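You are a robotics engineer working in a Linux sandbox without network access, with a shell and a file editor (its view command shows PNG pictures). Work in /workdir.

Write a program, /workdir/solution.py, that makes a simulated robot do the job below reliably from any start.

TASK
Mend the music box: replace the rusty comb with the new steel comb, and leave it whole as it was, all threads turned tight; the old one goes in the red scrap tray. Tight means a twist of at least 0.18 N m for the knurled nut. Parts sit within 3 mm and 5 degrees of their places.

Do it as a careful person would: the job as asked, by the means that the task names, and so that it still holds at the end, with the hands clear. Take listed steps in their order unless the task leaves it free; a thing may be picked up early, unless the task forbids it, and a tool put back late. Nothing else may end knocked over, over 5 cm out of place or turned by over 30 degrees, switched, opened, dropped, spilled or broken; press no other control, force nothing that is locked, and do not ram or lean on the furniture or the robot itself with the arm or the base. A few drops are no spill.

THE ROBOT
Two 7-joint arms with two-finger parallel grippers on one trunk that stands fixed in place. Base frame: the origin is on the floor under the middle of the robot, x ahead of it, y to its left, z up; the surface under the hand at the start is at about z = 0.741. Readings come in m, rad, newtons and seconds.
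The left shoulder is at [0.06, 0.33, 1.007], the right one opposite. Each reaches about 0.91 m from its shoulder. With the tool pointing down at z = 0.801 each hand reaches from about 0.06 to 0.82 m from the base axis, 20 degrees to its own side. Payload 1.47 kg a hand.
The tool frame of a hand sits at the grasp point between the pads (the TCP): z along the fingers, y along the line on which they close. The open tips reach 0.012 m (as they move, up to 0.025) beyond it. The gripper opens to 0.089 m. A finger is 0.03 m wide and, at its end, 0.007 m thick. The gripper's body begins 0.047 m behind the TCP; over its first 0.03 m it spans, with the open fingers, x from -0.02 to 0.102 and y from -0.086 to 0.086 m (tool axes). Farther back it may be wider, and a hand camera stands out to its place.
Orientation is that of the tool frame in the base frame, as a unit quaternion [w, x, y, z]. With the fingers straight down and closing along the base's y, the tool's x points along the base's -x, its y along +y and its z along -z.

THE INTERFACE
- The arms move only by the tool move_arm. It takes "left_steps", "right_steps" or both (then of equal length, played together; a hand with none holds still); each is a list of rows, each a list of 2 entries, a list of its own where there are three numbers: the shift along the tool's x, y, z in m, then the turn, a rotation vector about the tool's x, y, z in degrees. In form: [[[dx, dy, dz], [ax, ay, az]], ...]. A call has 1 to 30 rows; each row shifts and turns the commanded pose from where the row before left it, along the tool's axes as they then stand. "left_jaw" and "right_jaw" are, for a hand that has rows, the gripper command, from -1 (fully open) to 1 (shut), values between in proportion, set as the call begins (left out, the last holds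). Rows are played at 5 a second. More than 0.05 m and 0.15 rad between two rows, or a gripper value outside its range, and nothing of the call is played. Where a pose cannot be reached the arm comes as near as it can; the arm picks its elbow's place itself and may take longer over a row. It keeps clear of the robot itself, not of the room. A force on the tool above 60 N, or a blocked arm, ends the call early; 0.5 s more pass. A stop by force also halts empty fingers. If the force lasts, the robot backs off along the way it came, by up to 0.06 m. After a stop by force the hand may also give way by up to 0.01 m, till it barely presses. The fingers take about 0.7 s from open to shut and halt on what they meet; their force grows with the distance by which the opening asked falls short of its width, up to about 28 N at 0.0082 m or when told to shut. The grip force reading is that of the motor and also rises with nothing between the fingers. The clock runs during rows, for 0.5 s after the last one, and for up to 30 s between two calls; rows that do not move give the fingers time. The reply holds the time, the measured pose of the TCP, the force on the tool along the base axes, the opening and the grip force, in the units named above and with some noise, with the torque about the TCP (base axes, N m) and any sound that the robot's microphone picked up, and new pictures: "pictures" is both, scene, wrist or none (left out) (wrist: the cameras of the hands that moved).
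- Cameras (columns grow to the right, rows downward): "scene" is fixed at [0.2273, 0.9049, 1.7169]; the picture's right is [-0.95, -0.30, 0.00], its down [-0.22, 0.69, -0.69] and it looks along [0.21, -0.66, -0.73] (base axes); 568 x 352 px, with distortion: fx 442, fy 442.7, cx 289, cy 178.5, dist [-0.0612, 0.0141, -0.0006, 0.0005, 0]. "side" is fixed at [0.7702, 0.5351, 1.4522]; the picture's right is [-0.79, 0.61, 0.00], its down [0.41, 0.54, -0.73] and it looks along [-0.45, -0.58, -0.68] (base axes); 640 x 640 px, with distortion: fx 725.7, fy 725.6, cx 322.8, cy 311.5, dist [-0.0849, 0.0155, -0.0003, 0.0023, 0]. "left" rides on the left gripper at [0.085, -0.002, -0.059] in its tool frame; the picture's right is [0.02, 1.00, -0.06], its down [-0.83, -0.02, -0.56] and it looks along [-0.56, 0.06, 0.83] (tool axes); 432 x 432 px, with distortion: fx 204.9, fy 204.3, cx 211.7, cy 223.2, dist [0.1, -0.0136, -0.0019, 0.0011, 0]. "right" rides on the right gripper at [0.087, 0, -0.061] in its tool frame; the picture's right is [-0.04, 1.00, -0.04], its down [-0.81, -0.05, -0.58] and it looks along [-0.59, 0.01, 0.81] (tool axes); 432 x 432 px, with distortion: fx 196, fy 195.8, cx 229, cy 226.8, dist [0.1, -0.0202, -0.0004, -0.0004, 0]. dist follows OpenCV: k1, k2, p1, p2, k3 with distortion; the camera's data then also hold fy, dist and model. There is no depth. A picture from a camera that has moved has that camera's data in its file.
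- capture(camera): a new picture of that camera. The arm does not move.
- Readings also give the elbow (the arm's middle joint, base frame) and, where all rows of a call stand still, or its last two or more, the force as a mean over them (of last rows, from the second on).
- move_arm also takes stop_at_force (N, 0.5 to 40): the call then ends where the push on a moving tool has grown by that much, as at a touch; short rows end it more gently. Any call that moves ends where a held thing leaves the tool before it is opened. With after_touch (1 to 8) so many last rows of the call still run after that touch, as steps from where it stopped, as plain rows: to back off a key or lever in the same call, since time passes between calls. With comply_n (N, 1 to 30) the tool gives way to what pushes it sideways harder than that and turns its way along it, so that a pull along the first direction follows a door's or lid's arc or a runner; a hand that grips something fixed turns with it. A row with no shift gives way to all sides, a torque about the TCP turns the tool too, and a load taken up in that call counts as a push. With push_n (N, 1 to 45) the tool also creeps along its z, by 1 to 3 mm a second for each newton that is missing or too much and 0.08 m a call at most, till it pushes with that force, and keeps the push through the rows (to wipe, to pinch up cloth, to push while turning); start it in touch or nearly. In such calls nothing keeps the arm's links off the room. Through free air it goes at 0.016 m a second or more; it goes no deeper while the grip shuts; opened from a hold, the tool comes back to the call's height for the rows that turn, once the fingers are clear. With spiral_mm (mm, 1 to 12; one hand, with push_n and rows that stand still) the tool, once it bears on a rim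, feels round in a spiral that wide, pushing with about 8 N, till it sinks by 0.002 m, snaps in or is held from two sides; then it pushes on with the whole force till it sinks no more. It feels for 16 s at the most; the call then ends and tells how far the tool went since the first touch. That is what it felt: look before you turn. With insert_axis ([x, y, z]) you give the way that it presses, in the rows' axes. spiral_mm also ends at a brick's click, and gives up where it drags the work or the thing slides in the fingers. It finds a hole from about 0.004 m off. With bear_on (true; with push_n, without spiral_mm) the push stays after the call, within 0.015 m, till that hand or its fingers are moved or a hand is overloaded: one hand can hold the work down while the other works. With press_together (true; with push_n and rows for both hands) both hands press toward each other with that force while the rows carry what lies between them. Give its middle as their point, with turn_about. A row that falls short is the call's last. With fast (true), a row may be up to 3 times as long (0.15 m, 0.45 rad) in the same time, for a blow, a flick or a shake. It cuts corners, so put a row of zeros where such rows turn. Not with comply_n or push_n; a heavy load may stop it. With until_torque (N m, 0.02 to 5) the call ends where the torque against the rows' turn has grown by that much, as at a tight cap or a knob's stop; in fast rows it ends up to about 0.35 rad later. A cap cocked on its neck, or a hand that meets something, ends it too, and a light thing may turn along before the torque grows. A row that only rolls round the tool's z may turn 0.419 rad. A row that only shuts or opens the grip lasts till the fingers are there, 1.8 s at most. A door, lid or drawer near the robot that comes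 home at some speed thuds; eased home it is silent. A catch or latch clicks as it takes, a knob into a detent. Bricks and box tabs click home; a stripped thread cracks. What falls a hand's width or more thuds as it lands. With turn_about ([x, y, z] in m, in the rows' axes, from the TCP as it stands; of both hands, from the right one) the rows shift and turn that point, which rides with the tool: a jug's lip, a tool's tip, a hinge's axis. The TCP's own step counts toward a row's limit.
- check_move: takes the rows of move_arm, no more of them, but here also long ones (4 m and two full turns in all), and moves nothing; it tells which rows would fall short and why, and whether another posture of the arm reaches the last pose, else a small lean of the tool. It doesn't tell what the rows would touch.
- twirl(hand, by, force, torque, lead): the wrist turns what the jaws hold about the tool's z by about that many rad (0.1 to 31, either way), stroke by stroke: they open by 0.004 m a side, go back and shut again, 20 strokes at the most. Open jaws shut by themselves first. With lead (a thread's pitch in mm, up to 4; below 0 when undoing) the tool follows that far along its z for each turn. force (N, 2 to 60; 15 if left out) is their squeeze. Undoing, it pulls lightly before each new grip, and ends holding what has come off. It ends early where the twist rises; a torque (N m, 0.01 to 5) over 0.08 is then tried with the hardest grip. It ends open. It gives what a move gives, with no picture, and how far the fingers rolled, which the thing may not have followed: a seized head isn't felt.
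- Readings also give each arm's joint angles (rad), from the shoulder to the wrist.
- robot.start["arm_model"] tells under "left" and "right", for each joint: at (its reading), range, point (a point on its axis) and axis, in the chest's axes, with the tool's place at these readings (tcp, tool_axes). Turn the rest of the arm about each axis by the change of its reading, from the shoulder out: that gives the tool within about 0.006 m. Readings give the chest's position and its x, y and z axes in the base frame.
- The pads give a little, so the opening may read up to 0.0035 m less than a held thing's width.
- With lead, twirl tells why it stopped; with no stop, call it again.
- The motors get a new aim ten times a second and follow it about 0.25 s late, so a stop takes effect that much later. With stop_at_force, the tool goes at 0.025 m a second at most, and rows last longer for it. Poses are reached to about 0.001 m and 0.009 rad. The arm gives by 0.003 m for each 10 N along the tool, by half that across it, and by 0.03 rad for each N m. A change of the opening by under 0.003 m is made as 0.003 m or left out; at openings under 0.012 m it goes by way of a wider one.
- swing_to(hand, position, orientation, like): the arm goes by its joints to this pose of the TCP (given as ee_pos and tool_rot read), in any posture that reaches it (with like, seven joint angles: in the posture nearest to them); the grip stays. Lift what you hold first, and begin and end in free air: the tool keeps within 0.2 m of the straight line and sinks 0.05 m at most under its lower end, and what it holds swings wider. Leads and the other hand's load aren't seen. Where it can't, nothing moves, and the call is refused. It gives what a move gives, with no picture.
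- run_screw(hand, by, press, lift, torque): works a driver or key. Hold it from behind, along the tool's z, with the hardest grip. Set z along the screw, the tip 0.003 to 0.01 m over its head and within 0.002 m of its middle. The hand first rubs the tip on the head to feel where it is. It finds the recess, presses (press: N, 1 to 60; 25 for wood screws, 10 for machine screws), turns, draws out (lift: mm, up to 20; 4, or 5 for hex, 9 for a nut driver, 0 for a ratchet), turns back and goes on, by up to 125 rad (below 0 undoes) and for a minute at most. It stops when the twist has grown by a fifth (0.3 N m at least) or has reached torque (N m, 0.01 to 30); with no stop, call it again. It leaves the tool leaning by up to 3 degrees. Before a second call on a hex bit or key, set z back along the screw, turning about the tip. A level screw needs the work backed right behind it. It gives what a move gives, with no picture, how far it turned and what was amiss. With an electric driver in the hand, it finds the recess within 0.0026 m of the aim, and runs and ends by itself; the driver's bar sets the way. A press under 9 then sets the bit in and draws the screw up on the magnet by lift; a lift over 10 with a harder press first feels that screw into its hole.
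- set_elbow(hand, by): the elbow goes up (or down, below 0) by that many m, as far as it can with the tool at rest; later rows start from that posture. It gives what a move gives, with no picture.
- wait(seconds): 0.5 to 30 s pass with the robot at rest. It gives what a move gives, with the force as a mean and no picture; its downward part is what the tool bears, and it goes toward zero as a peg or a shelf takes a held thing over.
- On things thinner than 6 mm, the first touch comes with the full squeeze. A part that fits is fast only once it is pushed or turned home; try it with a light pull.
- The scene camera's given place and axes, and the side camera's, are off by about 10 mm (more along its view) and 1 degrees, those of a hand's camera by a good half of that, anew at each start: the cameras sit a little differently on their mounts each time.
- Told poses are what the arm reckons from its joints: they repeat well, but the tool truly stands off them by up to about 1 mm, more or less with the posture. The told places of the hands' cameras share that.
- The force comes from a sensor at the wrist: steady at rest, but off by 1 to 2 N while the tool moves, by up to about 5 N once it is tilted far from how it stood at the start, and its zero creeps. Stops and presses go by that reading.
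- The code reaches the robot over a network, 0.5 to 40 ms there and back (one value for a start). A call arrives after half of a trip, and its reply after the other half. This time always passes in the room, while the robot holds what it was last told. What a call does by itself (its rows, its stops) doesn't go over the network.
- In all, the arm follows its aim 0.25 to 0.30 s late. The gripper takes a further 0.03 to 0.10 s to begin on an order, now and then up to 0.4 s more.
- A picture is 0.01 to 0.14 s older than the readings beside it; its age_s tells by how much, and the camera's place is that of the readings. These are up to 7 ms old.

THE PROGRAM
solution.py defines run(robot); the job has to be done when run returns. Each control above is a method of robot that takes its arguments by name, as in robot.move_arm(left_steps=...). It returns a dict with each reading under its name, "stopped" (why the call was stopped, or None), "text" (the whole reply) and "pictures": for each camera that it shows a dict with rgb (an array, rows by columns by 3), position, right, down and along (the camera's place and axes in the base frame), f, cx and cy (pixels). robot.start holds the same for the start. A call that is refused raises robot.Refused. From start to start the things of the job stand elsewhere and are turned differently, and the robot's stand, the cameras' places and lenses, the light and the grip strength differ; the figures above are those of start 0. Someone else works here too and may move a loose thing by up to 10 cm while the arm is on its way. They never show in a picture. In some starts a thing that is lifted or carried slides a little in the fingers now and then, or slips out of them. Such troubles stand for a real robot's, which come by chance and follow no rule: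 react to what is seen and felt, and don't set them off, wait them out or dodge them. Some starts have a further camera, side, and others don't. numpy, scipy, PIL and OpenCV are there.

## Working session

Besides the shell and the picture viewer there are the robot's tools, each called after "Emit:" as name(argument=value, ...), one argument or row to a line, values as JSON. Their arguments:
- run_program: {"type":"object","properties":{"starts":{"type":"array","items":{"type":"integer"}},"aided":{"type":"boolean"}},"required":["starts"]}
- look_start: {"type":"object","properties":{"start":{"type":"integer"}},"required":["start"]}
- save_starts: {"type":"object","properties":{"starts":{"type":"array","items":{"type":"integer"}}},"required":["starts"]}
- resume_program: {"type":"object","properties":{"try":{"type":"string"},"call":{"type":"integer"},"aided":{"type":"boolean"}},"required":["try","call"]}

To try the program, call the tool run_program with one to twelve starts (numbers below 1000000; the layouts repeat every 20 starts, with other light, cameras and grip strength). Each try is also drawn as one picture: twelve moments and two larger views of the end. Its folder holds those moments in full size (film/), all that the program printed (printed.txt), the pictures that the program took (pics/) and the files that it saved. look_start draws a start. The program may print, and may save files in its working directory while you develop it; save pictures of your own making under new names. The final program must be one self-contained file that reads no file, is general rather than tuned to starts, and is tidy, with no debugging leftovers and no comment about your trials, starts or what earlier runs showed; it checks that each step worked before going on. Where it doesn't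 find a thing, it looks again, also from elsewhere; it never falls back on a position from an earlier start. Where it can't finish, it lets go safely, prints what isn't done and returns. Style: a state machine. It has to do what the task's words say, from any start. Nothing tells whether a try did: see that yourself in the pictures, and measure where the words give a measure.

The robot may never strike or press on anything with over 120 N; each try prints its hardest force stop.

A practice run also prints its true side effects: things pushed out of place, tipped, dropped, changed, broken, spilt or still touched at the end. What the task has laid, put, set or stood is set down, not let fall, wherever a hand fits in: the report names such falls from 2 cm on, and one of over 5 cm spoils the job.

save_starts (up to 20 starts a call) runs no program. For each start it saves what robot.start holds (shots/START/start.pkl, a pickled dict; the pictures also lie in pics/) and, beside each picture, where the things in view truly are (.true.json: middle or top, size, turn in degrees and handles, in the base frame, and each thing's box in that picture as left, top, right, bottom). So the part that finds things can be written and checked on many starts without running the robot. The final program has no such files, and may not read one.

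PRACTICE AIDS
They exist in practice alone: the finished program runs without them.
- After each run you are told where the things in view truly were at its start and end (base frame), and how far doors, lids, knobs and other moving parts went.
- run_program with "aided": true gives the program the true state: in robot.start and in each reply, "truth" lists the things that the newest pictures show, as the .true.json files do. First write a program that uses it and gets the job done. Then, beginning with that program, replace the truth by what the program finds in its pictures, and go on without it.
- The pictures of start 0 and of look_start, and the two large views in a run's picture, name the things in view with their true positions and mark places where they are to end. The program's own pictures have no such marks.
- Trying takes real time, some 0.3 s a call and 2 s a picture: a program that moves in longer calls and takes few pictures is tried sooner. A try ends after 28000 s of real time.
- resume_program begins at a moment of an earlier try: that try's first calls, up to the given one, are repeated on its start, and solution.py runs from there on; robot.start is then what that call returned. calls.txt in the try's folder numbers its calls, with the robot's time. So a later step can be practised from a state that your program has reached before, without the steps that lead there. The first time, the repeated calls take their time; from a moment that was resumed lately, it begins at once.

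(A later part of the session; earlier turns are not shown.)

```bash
        """Measures the box from all round and gives the views; an uncalibrated camera is calibrated on it."""
        arm = self.arm
        for attempt in range(5):
            if (first or moved or attempt) and not self.spot_box(attempt, first):
                continue
            order = 1 if arm.twist(arm.aim) < np.pi else -1
            views = [self.look_down(self.box.p, height, self.box.yaw + arm.sign * np.radians(angle), ahead)
                     for angle, height, ahead in self.ROUND_TRIP[::order]][::order]
            for box in (self.box, half_turned(self.box, self.scale))[:1 + first]:
                box, scale, edges, bores = calibrate(views, box, self.scale, first, not arm.calibrated, self.load)
                if edges > 0.55 and (bores > 0.6 or not first):
                    self.scale, arm.calibrated = scale, True
                    self.place_box(box)
                    return views
        raise GiveUp("the music box can't be made out")

    def check_box(self, view):
        fit = Fit([view], plate_shape(self.scale), self.box, [0.005, 0.005, 0, 0, 0, 0.03], (0.005, 0.002),
                  box_cover(self.box, self.scale) + self.load(view))
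        along, across = np.abs((fit.pose.p - self.box.p) @ view.tool.R[:, :2])
        if fit.edges < 0.45 or along > 0.0035 or across > 0.002 or abs(wrap(fit.pose.yaw - self.box.yaw)) > 0.018:
            self.measure_box(moved=fit.edges < 0.45)
            raise Setback("the box has been moved")

    def touch(self, point, yaw):
        """Feels with shut fingers for a level face at about a point; gives how much higher it is."""
        arm = self.arm
        aim = arm.upright(point + UP * FINGER_TIP, yaw)
        self.travel(raised(aim, 0.045), opening=0.012)
        self.check_box(arm.look())
        if not arm.feel(raised(aim, 0.012), 4, 0.004):
            arm.feel(raised(aim, -0.015), 3, 0.001)
        arm.pause(2)
        rise = arm.tool.p[2] - aim[2]
        arm.glide([raised(aim, 0.05)], 0.01)
        return rise

    def measure_tray(self):
        for attempt in range(4):
            view = self.look_down(self.tray.pose.p, 0.16 + 0.03 * attempt, self.arm.sign * 0.8 * attempt, 0.03)
            solids = [(self.box, BOX_SOLID * self.scale)] + self.load(view)
            tray, score = find_tray([view], self.tray.pose.p * [1, 1, 0] + UP * self.table, 0.25, solids)
            if score < 0.4:
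                continue
            moved = norm(tray.pose.p - self.tray.pose.p) > 0.035
            self.tray = tray
            if tray.refit([view], solids) > 0.55 and not moved:
                return view
        raise GiveUp("the scrap tray can't be made out")

    # ---- finding a part

    def spot_steel_comb(self, views):
        grid = level_grid(np.array([0.48, 0, self.table + 0.006]), (0.28, 0.6), 0.002)
        outline = scaled(rectangle(-0.025, 0.025, -0.055, 0.055, 0), self.scale)
        solids = [(pose, grown(solid, 0.005)) for pose, solid in self.solids()]
        best = search(views, [outline], grid, np.radians(np.arange(-90, 90, 4)), greyness, solids,
                      self.bench.at(self.bench.inset, grid) > 0.02)
        return peaks(best, grid, 1, 0.05)[0][1].shifted(-UP * 0.006)

    def spot_level(self, part, view, centre):
        """The best fit of a part that lies level on the table round a centre, or None."""
        shape, solids = part.shape, self.solids(part)
        outline = np.concatenate([shape.outline] + [circle(*hole, shape.bore, 12) for hole in shape.holes])
        yaws = [0] if part.round else part.pose.yaw + np.radians(np.arange(-90, 90, 3))
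        grid = level_grid(centre + UP * part.height, 0.19, 0.0012)
        free = np.all([gap(pose, solid, grid) > 0.004 for pose, solid in solids[2:]], 0)
        best = search([view], [outline[outline[:, 0] < part.width]], grid, yaws, None, solids, free)
        fits = [Fit([view], shape, pose @ Pose.level(-UP * part.height, flip), part.slack(0.003, 0.001),
                    (0.003, 0.0015), solids)
                for _, pose, _ in peaks(best, grid, 5, 0.02) for flip in (0, np.pi)[:1 + part.toothed]]
        fits = [fit for fit in fits if part.borne_out(fit) and part.looks_right(view, fit.pose)]
        return max(fits, key=lambda fit: fit.edges + 0.5 * fit.holes, default=None)

    def hunt(self, part, changes, centre, half):
        """The part's pose, whatever it is, if the changes show it round the centre."""
        def sunk(points):
            return self.sunk(points, part)

        hints = [pose.shifted(UP * by) for pose in (part.pose, self.box @ part.seat)
                 for by in np.arange(-0.05, 0.04, 0.002)]
        hints = [hint for hint in hints if norm((hint.p - centre)[:2]) < half]
        hunt = Hunt(part.body, changes, changed_places(changes, centre, half, sunk), hints, sunk)
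        pose = hunt.pose
        if pose.tilt > np.pi / 2 and not (part.round or part.toothed):
            pose = pose @ Pose(UP * part.height, turn([0, np.pi, 0]))
        return pose, hunt.cover + 6 * hunt.edges

    def inspect(self, part, point, changes=()):
        """Looks closely at a place from three sides; gives True if the part is there, lying any way."""
        arm = self.arm
        centre = point * [1, 1, 0] + UP * self.table
        aim = np.r_[centre, 0, 0, 0]
        twists = sorted((1.2, np.pi, 2 * np.pi - 1.2), reverse=bool(arm.twist(arm.aim) > np.pi))
        views = [self.look_down(point, 0.1, arm.twisted(aim, twist)[3], 0.015) for twist in twists]
        solids = self.solids(part)
        unknown = [(pose, grown(solid, 0.003)) for pose, solid in solids]
        close = [Change(view, None, self.table, solids, unknown) for view in views]
        pose, score = self.hunt(part, [*close, *close, *changes], centre, 0.07)
        if score < (0.7 if part.round else 1.3) or not any(part.looks_right(view, pose) for view in views):
            return False
        part.pose, part.sure = pose, True
        sinking = part.points()[:, 2].min() - self.table
        if sinking < 0.003:
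            part.pose = pose.shifted(-UP * sinking)
        return True


# ---------------------------------------------------------------- the plans

ASIDE, TRAY, STUDS = "aside", "into the tray", "onto the studs"


class Planner(Workshop):
    """Chooses grips, places and routes for the step at hand."""

    def __init__(self, robot):
        super().__init__(robot)
        self.steps = []

    @property
    def part(self):
        return self.steps[0][0]

    @property
    def place(self):
        return self.steps[0][1]

    def choose_grip(self, pose):
        """The best arm, grip and opening to take the part from a pose, or None."""
        part, best = self.part, (np.inf, None)
        points = self.obstacles(part)
        for grip, spare in product(part.grips, (0.014, 0.007)):
            tool = pose @ grip.pose
            cost = grip.cost + 0.1 * (spare < 0.01) + 5 * (np.pi - tool.tilt) ** 2
            if cost > best[0] or np.pi - tool.tilt > 0.85:
                continue
            room = self.clearance(tool, hand_solid(grip.width + spare), points)
            for arm in self.arms if room > 0.001 else ():
                aim = arm.aim_at(tool)
                if not arm.reaches(aim):
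                    continue
                total = cost + 60 * max(0.008 - room, 0) + 0.3 * (arm is not self.arm)
                total += 0.03 * abs(arm.twist(aim) - 2.2) + 3 * max(-0.1 - arm.sign * aim[1], 0)
                if self.place != ASIDE and grip.upright:
                    goal = self.final_pose(arm, grip.pose)
                    total += 1.5 if goal is None else 0.02 * abs(arm.aim_at(goal @ grip.pose)[3] - aim[3])
                if total < best[0]:
                    best = (total, (arm, grip, grip.width + spare))
        return best[1]

    def hover(self, aim, opening):
        """The aim from which the fingers go straight to a grip."""
        aims = np.array([drawn_back(aim, back) for back in np.arange(0.045, 0.13, 0.005)])
        return next(iter(aims[aims[:, 2] > self.floor(aims, opening) - 0.008]), aims[-1])

    def final_pose(self, arm, grip):
        """Where the part ends this step if it is held so, or None if the arm can't get it there."""
        part = self.part
        if self.place == TRAY:
            poses = [self.tray.pose @ Pose.level(UP * TRAY_FLOOR, flip) @ Pose((0.006 - part.body.middle[0], 0, 0))
                     for flip in (0, np.pi)]
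        elif norm(grip.p[:2]) > 0.004 or grip.R[2, 2] > -0.998:
            return None
        elif part.round:
            yaws = self.box.yaw + arm.sign * np.pi / 2 - grip.yaw + np.array([0, 0.5, -0.5])
            poses = [Pose.level(self.box(part.seat.p), yaw) for yaw in yaws]
        else:
            poses = [self.box @ part.seat]
        return next((pose for pose in poses if arm.reaches(arm.aim_at(pose @ grip))), None)

    def parking_pose(self):
        """A free place nearby for the held part, from which it can be taken straight to its end."""
        part, arm, bench, points = self.held, self.arm, self.bench, self.obstacles()
        size = norm(part.solid[..., :2]).max()
        spots = bench.grid[::3, ::3] * [1, 1, 0] + UP * self.table
        spots = spots[(bench.room[::3, ::3] > size + 0.015) & (bench.inset[::3, ::3] > size + 0.035)]
        costs = norm(spots - self.held_pose.p) + 1.5 * np.maximum(0.16 - bench.at(bench.inset, spots), 0)
        costs += 1.5 * np.maximum(self.box.inside(spots)[:, 0] - 0.03, 0) + np.maximum(-arm.sign * spots[:, 1], 0)
        plain = [grip.pose for grip in part.grips if grip.cost == 0]
        hand, fallback = hand_solid(part.width + 0.016), None
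        for spot in spots[np.argsort(costs)]:
            if norm((points - spot)[:, :2]).min() < 0.045:
                continue
            poses = [Pose.level(spot, self.held_pose.yaw + by) for by in np.radians(range(0, 360, 15))]
            for pose in sorted(poses, key=lambda pose: norm(arm.aim_at(pose @ self.grip)[3:] - arm.aim[3:])):
                aim = arm.aim_at(pose @ self.grip)
                under_hand = np.linspace(aim, drawn_back(aim, 0.3), 8)
                if (not arm.reaches(aim, 0.2) or bench.at(bench.room, under_hand).min() < 0.02
                        or self.clearance(pose, part.solid, points) < 0.035
                        or self.clearance(pose @ self.grip, hand, points) < 0.015):
                    continue
                fallback = fallback or pose
                if self.place == ASIDE or any(
                        other.reaches(other.aim_at(pose @ grip)) and self.final_pose(other, grip)
                        and self.clearance(pose @ grip, hand, points) > 0.01
                        for other in self.arms for grip in plain):
                    return pose
        if fallback is None:
            raise GiveUp(f"there is no room for the {part.name}")
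        return fallback

    def low_route(self, goal):
        """The aims by which the held part gets to a goal with the least of its way high up."""
        arm, bench = self.arm, self.bench
        low = self.table + self.grip.p[2] + 0.01
        chains = [[arm.aim], [goal]]
        for side in (1, -1):
            corner, end = (self.box(np.array([x, side * 0.21, 0]) * self.scale) for x in (0.17, 0))
            chains += [chain for chain in ([end], [corner, end], [end, corner])
                       if bench.at(bench.inset, chain).min() > 0.07]
        routes = [[np.r_[spot[:2], low, end[3:]] for spot in chain] for chain in chains for end in (arm.aim, goal)]
        routes = [[goal]] + [route + [goal] for route in routes if all(arm.reaches(aim) for aim in route)]
        return min(routes, key=lambda route: (self.way(route)[:, 2] - low + 0.01).sum())

    def meeting(self, taker):
        """Where the working hand offers its part so that the other can take it from above, and that grip."""
        part, giver, points = self.held, self.arm, self.obstacles()
        fingers = self.grip(skin(hand_solid(giver.opening + 0.01), 0.004))
        outer, best = corners(hand_solid(0.06)), (np.inf, None)
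        for grip in part.grips:
            if (not grip.upright or grip.cost > best[0]
                    or gap(grip.pose, hand_solid(grip.width + 0.007), fingers).min() < 0.003):
                continue
            apart = (self.grip.R[:, 2] - grip.pose.R[:, 2]) * giver.sign
            across = Rotation.align_vectors([[0, -1, 0]], [apart])[0].as_matrix()
            for roll in np.radians(range(0, 360, 30)):
                pose = Pose([0.42, 0, self.table + 0.18], turn([0, roll, 0]) @ across)
                aims = [(arm, arm.aim_at(pose @ hold)) for arm, hold in ((giver, self.grip), (taker, grip.pose))]
                cost = grip.cost + sum(0.05 * (arm.twist(aim) - np.pi) ** 2 + 0.3 * norm(aim[4:]) for arm, aim in aims)
                if cost < best[0] and all(arm.reaches(aim) and norm(aim[4:]) < 1.7
                                          and self.lowest(aim, outer, points, 0.015) < aim[2] for arm, aim in aims):
                    best = (cost, (pose, grip))
        if best[1] is None:
            raise GiveUp(f"the {part.name} can't be turned over")
        return best[1]

    def drag_plan(self):
        """How shut fingers can slide the part to where it can be gripped: their aim on it, and the shift."""
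        part, arm = self.part, self.arm
        points, own = self.obstacles(part), part.points()
        wedged = self.sunk(own, part, 0.002).sum() + 3
        ways = [heading(part.pose.yaw + angle) for angle in np.radians(range(0, 360, 45))]
        for length in np.arange(0.01, 0.17, 0.01):
            ways = [way for way in ways if self.sunk(own + way * length, part, 0.002).sum() <= wedged]
            good = [way for way in ways if self.choose_grip(part.pose.shifted(way * (length - 0.01)))]
            if good:
                break
        else:
            raise GiveUp(f"the {part.name} can't be reached")
        shift = length * max(good, key=lambda way: way @ sum(good))
        outer = corners(hand_solid(0))
        for spot in sorted(own[::3], key=lambda spot: norm(spot - part.middle) - 2 * spot[2]):
            for yaw in part.pose.yaw + np.radians([90, 270, 0, 180]):
                aim = arm.upright(spot, yaw)
                aim[2] = self.lowest(aim, outer, own, -0.003) + 0.003
                if arm.reaches(aim) and all(self.lowest(aim + np.r_[shift * share, 0, 0, 0], outer, points, 0.002) < aim[2]
                                            for share in np.linspace(0, 1, 6)):
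                    return aim, shift
        raise GiveUp(f"the {part.name} can't be reached")


# ---------------------------------------------------------------- the job

TORQUE, LEAD = 0.24, 1.1
THREAD = 0.008


class Job(Planner):
    """The state machine. Each state is a method that gives the name of the next one."""

    def __init__(self, robot):
        super().__init__(robot)
        self.setbacks = 0
        self.fitter = self.overview = self.reference = self.origin = None
        self.choice = self.opening = self.goal = None
        self.regrip = False

    def run(self, state="survey"):
        while state != "done":
            try:
                state = getattr(self, state)()
            except (Setback, self.arm.robot.Refused) as setback:
                print(f"{state}: {setback}")
                self.setbacks += 1
                state = "recover" if self.setbacks < 15 else "give_up" if self.setbacks < 18 else "done"
            except GiveUp as reason:
                print(reason)
                self.setbacks = 15
                state = "give_up"

    # ---- finding the things

    def survey(self):
        for x, y, z in ((0.38, 0.2, 1.1), (0.46, 0.17, 1.15), (0.32, 0.26, 1.15)):
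            for arm in self.arms:
                arm.follow([arm.upright([x, y * arm.sign, z], 0)], opening=0.089)
            views = [arm.look() for arm in self.arms]
            centre = np.array([0.45, 0, TABLE_GUESS])
            self.box, self.scale, box_score = find_box(views, centre, (0.3, 0.5))
            self.tray, tray_score = find_tray(views, centre, (0.3, 0.6), [(self.box, BOX_SOLID * self.scale)])
            if box_score > 0.42 and tray_score > 0.42:
                self.tray.refit(views)
                self.bench = Bench(views, self.table, self.solids())
                self.overview = views
                return "calibrate"
        raise GiveUp("the music box or the scrap tray isn't in sight")

    def calibrate(self):
        self.arm = self.fitter = self.nearest_arm(self.box.p)
        self.rest(self.other(self.arm))
        self.measure_box(first=True)
        scale = self.scale
        nuts = [make_nut("left nut", scale, STUD_Y), make_nut("right nut", scale, -STUD_Y)]
        bar, old, new = make_bar(scale), make_comb("rusty comb", "rust", scale), make_comb("steel comb", "steel", scale)
        self.parts = [*nuts, bar, old, new]
        for part in (*nuts, bar, old):
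            part.on_studs = True
        self.place_box(self.box)
        rise = self.touch(self.box((0, 0, NUT_SEAT * scale)), self.box.yaw + self.arm.sign * np.pi / 2)
        if abs(rise) > 0.012:
            self.arm.calibrated = False
            raise Setback("the fingers didn't feel what the camera saw")
        self.arm.mount[:3] += self.arm.look().told.R.T @ UP * rise
        self.place_box(self.box.shifted(UP * rise))
        self.tray.pose.p[2] = self.table
        self.bench = Bench(self.overview, self.table, self.solids())
        new.pose, new.sure = self.spot_steel_comb(self.overview), False
        self.steps = [(nuts[0], ASIDE), (nuts[1], ASIDE), (bar, ASIDE), (old, TRAY),
                      (new, STUDS), (bar, STUDS), (nuts[0], STUDS), (nuts[1], STUDS)]
        return "begin_step"

    def begin_step(self):
        self.setbacks = 0
        if not self.steps:
            return "finish"
        print(f"{self.part.name} {self.place}")
        return "prepare"

    def prepare(self):
        """Measures the box afresh; its pictures will also show by their change where a part has fallen."""
        self.use(self.fitter)
        self.reference, self.origin = self.measure_box(), self.part.pose
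        if self.place == TRAY:
            self.use(self.nearest_arm(self.tray.pose.p))
            self.measure_tray()
        return "locate" if self.part.sure else "search_table"

    def end_step(self):
        self.steps.pop(0)
        return "begin_step"

    def search_box(self):
        """Looks for a fallen part by what has changed on and round the box."""
        part = self.part
        self.use(self.fitter)
        unknown = [(self.origin, grown(part.solid, 0.003))]
        changes = [Change(view, earlier, self.table + PLATE_TOP, self.solids(part), unknown)
                   for view, earlier in zip(self.measure_box(), self.reference)]
        pose, score = self.hunt(part, changes, self.box.p, 0.35)
        for point in [pose(part.body.middle)] * bool(score > 0.5) + [part.middle]:
            self.use(self.nearest_arm(point))
            if self.inspect(part, point, changes):
                return "found"
        return "search_table"

    def search_table(self):
        """Looks for the part round where it was last, then farther out."""
        part = self.part
        last = part.middle * [1, 1, 0] + UP * self.table
        for dx, dy, height in ((0, 0, 0.17), (0, 0, 0.22), (-0.1, 0, 0.2), (0, 0.15, 0.2), (0, -0.15, 0.2),
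                               (0.12, 0, 0.2), (0, 0.3, 0.2), (0, -0.3, 0.2)):
            centre = last + [dx, dy, 0]
            self.use(self.nearest_arm(centre))
            view = self.look_down(centre, height, self.arm.aim[3] + (height > 0.21))
            fit = self.spot_level(part, view, centre)
            if fit and not part.fallen:
                part.pose, part.sure, part.on_studs = fit.pose, True, False
                self.origin = part.pose
                return "locate"
            solids = self.solids(part)
            change = Change(view, None, self.table, solids, [(pose, grown(solid, 0.005)) for pose, solid in solids])
            pose, score = (fit.pose, np.inf) if fit else self.hunt(part, [change], centre, 0.12)
            if score > 1 and part.looks_right(view, pose) and self.inspect(part, pose(part.body.middle)):
                return "found"
        raise GiveUp(f"the {part.name} isn't in sight")

    def found(self):
        """Decides what to do with a part that has turned up."""
        part = self.part
        offset = (self.box @ part.seat).inside(part.pose.p)
        level = part.pose.tilt < 0.05
        part.on_studs = level and norm(offset[:2]) < 0.004 and offset[2] < 0.01
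        part.fallen = not part.on_studs and not (level and part.pose.p[2] < self.table + 0.002)
        if self.place == TRAY and self.tray.holds(part):
            return "end_step"
        if self.place == ASIDE and not part.fallen and self.clearance(part.pose, part.solid, self.obstacles(part)) > 0.025:
            return "end_step"
        return "locate"

    def locate(self):
        """Chooses a grip, and looks closely on the way to it."""
        part = self.part
        plan = self.choose_grip(part.pose)
        if plan is None:
            return "drag"
        arm, self.choice, self.opening = plan
        if not self.choice.upright and not self.other(arm).calibrated:
            self.use(self.other(arm))
        self.use(arm)
        aim = arm.aim_at(part.pose @ self.choice.pose)
        views = [] if part.on_studs or part.fallen else [self.look_down(part.pose.p, 0.14, aim[3])]
        self.travel(self.hover(aim, self.opening), opening=self.opening)
        if part.on_studs:
            self.check_box(arm.look())
        elif not part.fallen:
            fit = Fit([*views, arm.look()], part.shape, part.pose, part.slack(0.005, 0.002), (0.004, 0.002, 0.0015),
                      self.solids(part))
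            if not part.borne_out(fit) or fit.holes < 0.55:
                part.sure = False
                raise Setback(f"the {part.name} isn't where it was")
            part.pose = fit.pose
        return "grasp"

    def drag(self):
        """Slides a part that lies where the fingers can't get round it."""
        part = self.part
        self.use(self.nearest_arm(part.middle))
        arm, (aim, shift) = self.arm, self.drag_plan()
        self.travel(self.hover(aim, 0), opening=0)
        part.sure, part.fallen = False, True
        if arm.feel(raised(aim, -0.006), 2, 0.002):
            arm.drag(shift, 5)
        raise Setback(f"the {part.name} had to be slid clear")

    # ---- taking a part

    def holding(self, arm, grip):
        return abs(arm.opening - grip.width) < 0.0045

    def measure_grip(self):
        """Updates where the part sits in the fingers; gives False if it isn't seen there."""
        part, view = self.held, self.arm.look()
        pose = self.held_pose
        slack = [0.0005, 0.0005, 0.005, 0, 0, 0] if part.round else [0.005, 0.005, 0.005, 0, 0, 0.02]
        fit = Fit([view], part.shape, pose, slack, (0.007, 0.003, 0.0015))
        if fit.holes < 0.45:
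            return False
        if norm((fit.pose.p - pose.p)[:2]) < 0.0015:
            slack[:2] = 0.0003, 0.0003
            fit = Fit([view], part.shape, Pose([*pose.p[:2], fit.pose.p[2]], fit.pose.R), slack, (0.002, 0.0015))
        self.grip = fit.pose.inverse() @ view.tool
        return True

    def grasp(self):
        part, arm = self.part, self.arm
        aim = arm.aim_at(part.pose @ self.choice.pose)
        arm.settle(self.hover(aim, self.opening))
        part.sure = False
        if arm.feel(aim, 5, 0.004):
            if norm(arm.aim[:3] - aim[:3]) > 0.0025:
                raise Setback(f"the fingers met something on the way to the {part.name}")
            arm.follow([raised(arm.aim, 0.001)])
        if part.round and part.on_studs:
            return "unscrew"
        arm.pause(4, opening=0)
        if not self.holding(arm, self.choice):
            raise Setback(f"the {part.name} isn't between the fingers")
        self.held, self.regrip = part, part.fallen
        self.grip = self.choice.pose if part.fallen else part.pose.inverse() @ arm.tool
        if not (part.on_studs or part.fallen or self.measure_grip()):
            self.held = None
            raise Setback(f"the {part.name} doesn't sit right in the fingers")
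        return "lift"

    def unscrew(self):
        """Undoes the nut till a light pull lifts it."""
        nut, arm = self.part, self.arm
        level, rolled = arm.aim[2], 0
        for _ in range(14):
            rolled += arm.twirl(-10 if 0 < rolled < 25 else -5, lead=-LEAD)
            if "nothing" in arm.stopped:
                break
            if arm.aim[2] < level - 0.002:
                nut.sure = True
                break
            if "come off" in arm.stopped or (arm.stopped or rolled > 25) and self.comes_up():
                self.held, self.grip, self.regrip = nut, self.choice.pose, False
                return "lift"
        raise Setback(f"the {nut.name} didn't come off")

    def comes_up(self):
        arm = self.arm
        seated = arm.aim
        arm.pause(4, opening=0)
        resting = arm.force()
        if not arm.feel(raised(seated, 0.006), 7, 0.001) and resting[2] - arm.force()[2] < 3.5:
            return True
        arm.follow([seated], step=0.002)
        arm.pause(3, opening=self.opening)
        return False

    def lift(self):
        part, arm = self.part, self.arm
        start = arm.aim
        top = raised(start, max(self.floor([start])[0] + 0.003 - start[2], 0.012))
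        for _ in range(5):
            if not arm.feel(top, 12, 0.003):
                part.on_studs = part.tight = False
                return "carry"
            top[:2] += self.ease(np.zeros(3))
        arm.feel(np.r_[arm.aim[:2], start[2:]], 15)
        self.held = None
        raise Setback(f"the {part.name} sticks")

    def ease(self, resting):
        """Gives way to the sideways force on the tool; gives the shift."""
        shift = np.clip((self.arm.force() - resting)[:2] * 0.0003, -0.001, 0.001)
        self.arm.follow([self.arm.aim + np.r_[shift, 0, 0, 0, 0]])
        return shift

    def hand_over(self):
        """Passes a part that lay on its side or back to the other hand, which takes it from above."""
        part, giver, taker = self.part, self.arm, self.other(self.arm)
        pose, grip = self.meeting(taker)
        offer = giver.aim_at(pose @ self.grip)
        self.travel(np.r_[giver.aim[:2], offer[2], giver.aim[3:]])
        self.travel(offer)
        pose, views = self.held_pose, []
        for back in (0.1, 0.04):
            taker.glide([drawn_back(taker.aim_at(pose @ grip.pose), back)], opening=grip.width + 0.014)
            views.append(taker.look())
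        fit = Fit(views, part.shape, pose, [0.002] * 3 + [0.02] * 3, (0.005, 0.003, 0.0015),
                  [(giver.tool, hand_solid(giver.opening + 0.002))])
        if not part.borne_out(fit):
            raise Setback(f"the {part.name} isn't seen in the other hand")
        aim = taker.aim_at(fit.pose @ grip.pose)
        taker.settle(drawn_back(aim, 0.025))
        taker.feel(aim, 4)
        taker.pause(4, opening=0)
        if not self.holding(taker, grip):
            raise Setback(f"the other hand didn't get the {part.name}")
        self.arm, self.choice, self.grip = taker, grip, grip.pose
        giver.pause(3, opening=giver.opening + 0.01)
        self.rest(giver)
        self.travel(taker.upright(aim[:3], aim[3]))
        return "carry"

    # ---- bringing it to its place

    def carry(self):
        part, arm = self.part, self.arm
        if not self.choice.upright:
            return "hand_over"
        seen = not self.regrip and self.measure_grip()
        self.goal = None
        if self.place == TRAY or (self.place == STUDS and seen):
            self.goal = self.final_pose(arm, self.grip)
        if self.goal is None:
            self.goal, state, height = self.parking_pose(), "set_aside", 0.016
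        elif self.place == TRAY:
            state, height = "scrap", TRAY_RIM + 0.009
        else:
            state, height = "put_on", STUD_TIP * self.scale - part.seat.p[2] + 0.011
        aim = raised(arm.aim_at(self.goal @ self.grip), height)
        if state == "put_on":
            aim[:3] -= heading(aim[3]) * (0.03 + heading(aim[3]) @ (aim[:3] - self.box.p))
        self.travel(*self.low_route(aim))
        return state

    def set_down(self):
        """Lowers the part to the goal till it touches, and lets go."""
        part, arm = self.held, self.arm
        self.measure_grip()
        above, aim = arm.aim, arm.aim_at(self.goal @ self.grip)
        touched = arm.feel(raised(aim, -0.008), 3, 0.0015)
        if not touched or arm.tool.p[2] > aim[2] + 0.01:
            arm.follow([above], step=0.005)
            self.bench.room[norm((self.bench.grid - self.goal.p)[..., :2]) < 0.04] = 0
            raise Setback(f"the {part.name} found no level place")
        part.pose = Pose([*self.held_pose.p[:2], self.goal.p[2]], self.goal.R)
        self.let_go()

    def let_go(self):
        arm = self.arm
        arm.pause(3, opening=self.choice.width + 0.01)
        self.held = None
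        arm.glide([raised(arm.aim, 0.05)], 0.008)

    def lies_there(self, part, view):
        fit = Fit([view], part.shape, part.pose, part.slack(0.003, 0), (0.004, 0.002), self.solids(part))
        part.sure = part.borne_out(fit)
        part.fallen = not part.sure
        if part.sure:
            part.pose = fit.pose
        return part.sure

    def set_aside(self):
        self.set_down()
        if not self.lies_there(self.part, self.arm.look()):
            raise Setback(f"the {self.part.name} doesn't lie as it was put")
        return "end_step" if self.place == ASIDE else "prepare"

    def scrap(self):
        part, view = self.part, self.arm.look()
        rim = Fit([view], self.tray.shape, self.tray.pose, [0.003, 0.003, 0, 0, 0, 0.03], (0.004, 0.002),
                  [(self.box, BOX_SOLID * self.scale)] + self.load(view))
        if rim.edges < 0.45 or norm(rim.pose.p - self.tray.pose.p) > 0.004:
            self.measure_tray()
            raise Setback("the tray has been moved")
        self.set_down()
        self.lies_there(part, self.arm.look())
        if not self.lies_there(part, self.measure_tray()) or not self.tray.holds(part):
            raise Setback(f"the {part.name} isn't in the tray")
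        return "end_step"

    def put_on(self):
        """Threads the part onto the studs, feeling for them if it lands on their tips."""
        part, arm = self.part, self.arm
        self.check_box(arm.look())
        self.regrip = True
        tips = STUD_TIP * self.scale - part.seat.p[2]
        arm.glide([raised(arm.aim_at(self.goal @ self.grip), tips + 0.011)], 0.012)
        if not self.measure_grip():
            raise Setback(f"the {part.name} doesn't sit right in the fingers")
        home = arm.aim_at(self.goal @ self.grip)
        arm.settle(raised(home, tips + 0.004))
        resting, height = arm.force(), np.inf
        for _ in range(6):
            arm.feel(np.r_[arm.aim[:2], home[2] - 0.004, home[3:]], 6, 0.0015)
            if arm.tool.p[2] - home[2] > tips - 0.0045:
                self.measure_grip()
            before, height = height, self.held_pose.p[2] - self.goal.p[2]
            if height < (tips - 0.0045 if part.round else 0.008 if height > before - 0.0005 else 0.0025):
                part.on_studs, part.sure, part.pose = True, True, self.box @ part.seat
                self.ease(resting)
                if part.round:
                    return "tighten"
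                self.let_go()
                return "check_seat"
            if height > tips - 0.0045 and not self.grope(resting):
                break
            self.ease(resting)
        arm.follow([np.r_[arm.aim[:2], home[2] + tips + 0.014, home[3:]]], step=0.003)
        raise Setback(f"the {part.name} won't go onto the studs")

    def grope(self, resting):
        """Slides the part round on the studs' tips under a light push; gives True once it sinks."""
        arm = self.arm
        pressed, level = raised(arm.aim, -0.0025), arm.tool.p[2]
        for radius, count in ((0, 1), (0.0012, 6), (0.0024, 10)):
            for offset in circle(0, 0, 0, radius, count)[:, :3]:
                arm.follow([pressed + np.r_[offset, 0, 0, 0]], step=0.001)
                if arm.force()[2] - resting[2] < 2.5 and arm.tool.p[2] < level - 0.0012:
                    return True
        return False

    def tighten(self):
        """Runs the nut down till it takes the torque, with the fingertips clear of the bar."""
        nut, arm = self.part, self.arm
        x, y, _ = self.held_pose.p
        arm.pause(3, opening=nut.width + 0.01)
        self.held = None
        on_bar = nut.pose.p[2] + FINGER_TIP
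        rolled, verdict = 0, ""
        while rolled < 55 and not verdict:
            left = max(THREAD * self.scale - rolled * LEAD / (2000 * np.pi), 0)
            if not rolled or arm.aim[2] < on_bar + nut.grip_height + left - 0.002:
                arm.settle(np.r_[x, y, on_bar + nut.grip_height + left, arm.aim[3], 0, 0])
            rolled += 0.5 + arm.twirl(14, lead=LEAD if left else 0.1, torque=TORQUE)
            verdict = arm.stopped if arm.aim[2] > on_bar + 0.001 else ""
        slipped = re.search(r"slip, at about ([\d.]+)", verdict)
        nut.tight = "rose to the torque" in verdict or bool(slipped and float(slipped[1]) > 0.21)
        arm.glide([raised(arm.aim, 0.04)], 0.008)
        return "check_seat"

    def check_seat(self):
        """Feels whether the part is all the way down; a cocked nut takes the torque too, but stands proud."""
        part = self.part
        rise = self.touch(part.pose((0, 0, part.height)), self.box.yaw + self.arm.sign * np.pi / 2)
        if abs(rise) > 0.0025 or part.round and not part.tight:
            part.tight, part.sure = False, part.round and -0.0025 < rise < 0.01
            raise Setback(f"the {part.name} isn't fast on its seat")
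        return "end_step"

    # ---- trouble, and the end

    def recover(self):
        arm, idle = self.arm, self.other(self.arm)
        idle.pause(3, opening=min(idle.opening + 0.01, 0.089))
        self.rest(idle)
        arm.pause(2)
        if self.held and self.holding(arm, self.choice):
            return "carry"
        if self.held:
            lost, self.held = self.held, None
            lost.pose, lost.sure, lost.on_studs, lost.fallen = self.held_pose, False, False, True
        else:
            arm.pause(3, opening=max(arm.opening, min(arm.opening + 0.008, self.opening or 0)))
        self.withdraw(arm)
        if self.setbacks > 2:
            self.rest(arm)
        if not self.steps:
            return "survey"
        if self.part.tight:
            return "check_seat"
        if self.part.sure:
            return "prepare"
        return "search_box" if self.part.fallen or self.part.on_studs else "search_table"

    def finish(self):
        for arm in self.arms:
            self.rest(arm)
        print("The music box is mended.")
        return "done"

    def give_up(self):
        print("Not done:", ", ".join(f"{part.name} {place}" for part, place in self.steps) or "the whole job")
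        if self.held:
            self.travel(self.arm.upright(self.arm.aim[:3] + UP * 0.02, self.arm.aim[3]))
            self.arm.feel(np.r_[self.arm.aim[:2], self.table + FINGER_TIP, self.arm.aim[3:]], 3, 0.003)
            self.let_go()
        for arm in self.arms if self.bench else ():
            self.rest(arm)
        return "done"


def run(robot):
    Job(robot).run()
E
python3 - <<'E'
from ed import edit
edit('a_geom.py',("from scipy.optimize","from scipy.ndimage import maximum_filter1d\nfrom scipy.optimize"))
edit('d_world.py',("    def borne_out(",'''    def slack(self, sideways, upward):
        """The freedoms of a fit in which the part stays level."""
        return [sideways, sideways, upward, 0, 0, 0 if self.round else 0.05]

    def borne_out('''))
edit('c_arm.py',("    def force(self)",'''    def drag(self, shift, push):
        """Moves sideways, bearing down all the way."""
        count = int(np.clip(norm(shift) / 0.002, 5, 30))
        self.play([STILL] * 3, push_n=push)
        self.play([[(shift @ self.tool.R / count).tolist(), STILL[1]]] * count, push_n=push, stop_at_force=10)
        self.aim = self.measured()

    def force(self)'''))
s=open('devwrap.py').read()
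s=s.replace("'survey calibrate begin_step end_step search locate grasp unscrew lift carry set_aside scrap put_on tighten recover finish give_up reorient inspect check_nut'","'survey calibrate begin_step prepare search_box search_table found drag hand_over locate grasp unscrew lift carry set_aside scrap put_on tighten recover finish give_up check_seat'")
s=s.replace("'recover','search','tighten','carry')","'recover','search_box','search_table','found','tighten','carry','hand_over','locate')").replace("STATE[0]!='search'","STATE[0]!='search_table'")
s=s.replace("    STATE=['']; SAVES={}","""    hunt=P.Hunt.__init__
    def hunt2(h,body,changes,*a):
        hunt(h,body,changes,*a); m=h.pose(body.middle); log('NOTE hunt',len(changes),m,'box',(job.box.inside(m)*1e3).round(),'tilt %.0f c %.2f e %.2f'%(np.degrees(h.pose.tilt),h.cover,h.edges))
    P.Hunt.__init__=hunt2
    P.View.__getstate__=lambda v: dict(v.__dict__,image=v.image.astype(np.uint8),fields={})
    P.View.__setstate__=lambda v,d: v.__dict__.update(d,image=d['image'].astype(np.float32))
    STATE=['']; SAVES={}""")
open('devwrap.py','w').write(s)
E
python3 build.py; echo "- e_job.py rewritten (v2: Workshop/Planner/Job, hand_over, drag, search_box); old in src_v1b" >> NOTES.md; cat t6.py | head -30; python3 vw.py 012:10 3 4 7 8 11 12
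```

```text
from t_common import *
ims=[]
for n in S:
    D=load(n); T=truth(D); V=[mk(d) for d in D if d['tag']=='survey']; t=time.time()
    box,s,sc=find_box(V,np.array([.45,0,TABLE_GUESS]),(.3,.5)); sol=[(box,BOX_SOLID*s)]
    tray,ts=find_tray(V,np.array([.45,0,TABLE_GUESS]),(.3,.6),sol); e=tray.refit(V[1:],sol)
    tr=[t for d in D[:2] for t in d['truth'] if t['name']=='red scrap tray'][0]
    B=Bench(V,TABLE_GUESS,sol+[(tray.pose,tray.solid)])
    print(n,((box.p-T['m'])[:2]*1e3).round(),'%.0f %.2f %.2f'%(np.degrees(box.yaw-T['b']),s-T['s'],sc),'tray %.2f %.2f'%(ts,e),((tray.pose.p-tr['top'])[:2]*1e3).round(),((tray.half[::-1]*2-tr['size'])*1e3).round(),'%.1f'%(time.time()-t))
    a,va=V[0].flatten(B.grid); b,vb=V[1].flatten(B.grid); im=np.where(((B.grid[...,1]>0)&va|~vb)[...,None],a,b)*(va|vb)[...,None]
    im[(B.room==0)&~B.beyond]=(0,255,0); im[B.beyond]=im[B.beyond]*.5+(0,0,120); L=B.leaflet; ii=np.rint((L[:,:2]-B.grid[0,0,:2])/.005).astype(int); im[ii[:,0],ii[:,1]]=np.outer((L[:,2]-.741)/.3,[255,0,0])
    ims.append(im[::-1,::-1].astype(np.uint8))
rgbm(ims,'v/a.png',3,2)
```

View /workdir/v/a.png

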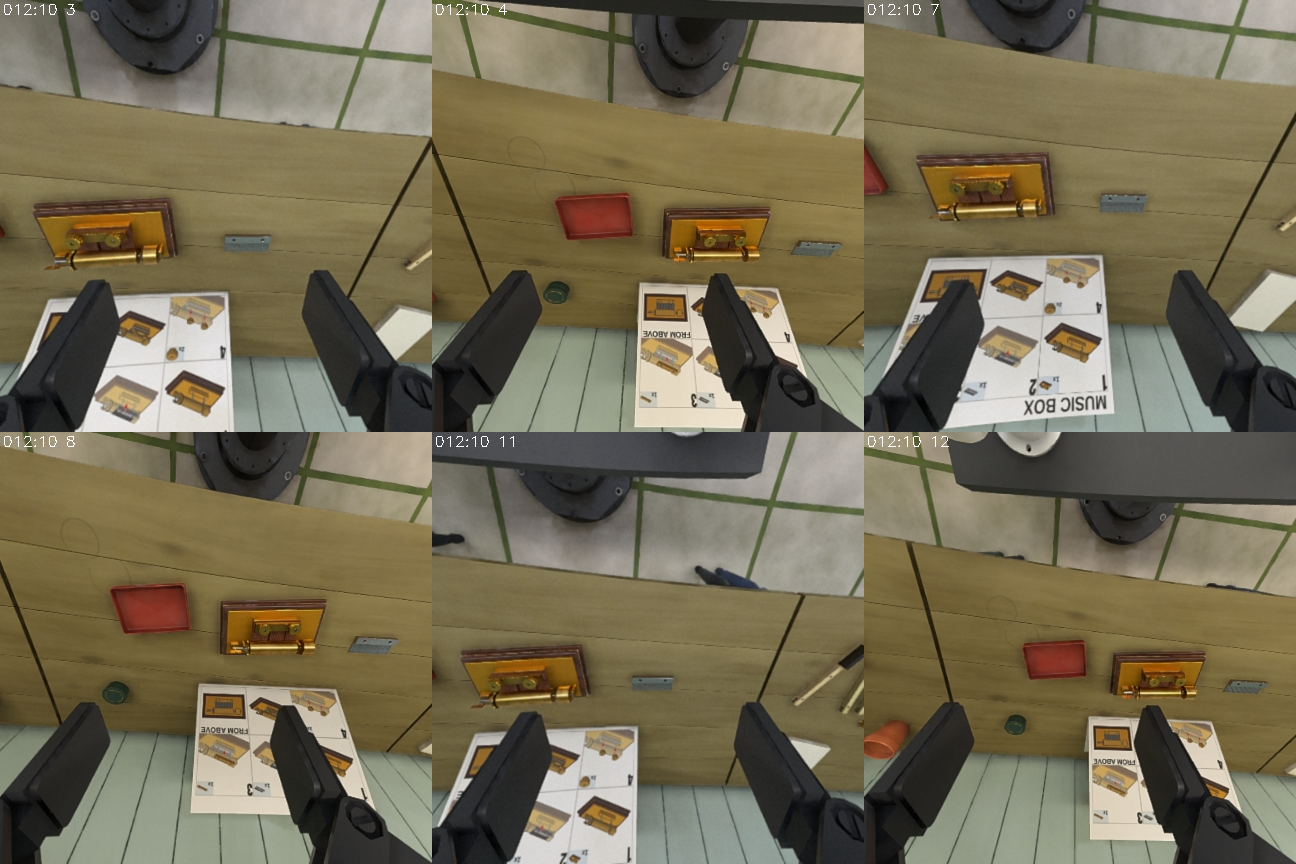

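```bash
cd /workdir && ls && wc -l src/*.py
```

```text
__pycache__
an12.py
ba0.py
build.py
cal.pkl
cal2.pkl
cases.pkl
cases.py
dev0.py
dev_solution.py
devwrap.py
drop_data.py
ed.py
geo0.py
geo1.py
lv.py
mont.py
pics
prog.py
runs
shots
slips.py
solution.py
src
src_v1b
start0
t1.py
t10.py
t11.py
t12.py
t2.py
t3.py
t3b.py
t4.py
t5.py
t6.py
t7.py
t8.py
t9.py
t_common.py
v
v1_prog.py
vis0.py
vw.py
  176 src/a_geom.py
  318 src/b_vision.py
  168 src/b_vision2.py
  187 src/c_arm.py
  232 src/d_world.py
  884 src/e_job.py
 1965 total
```

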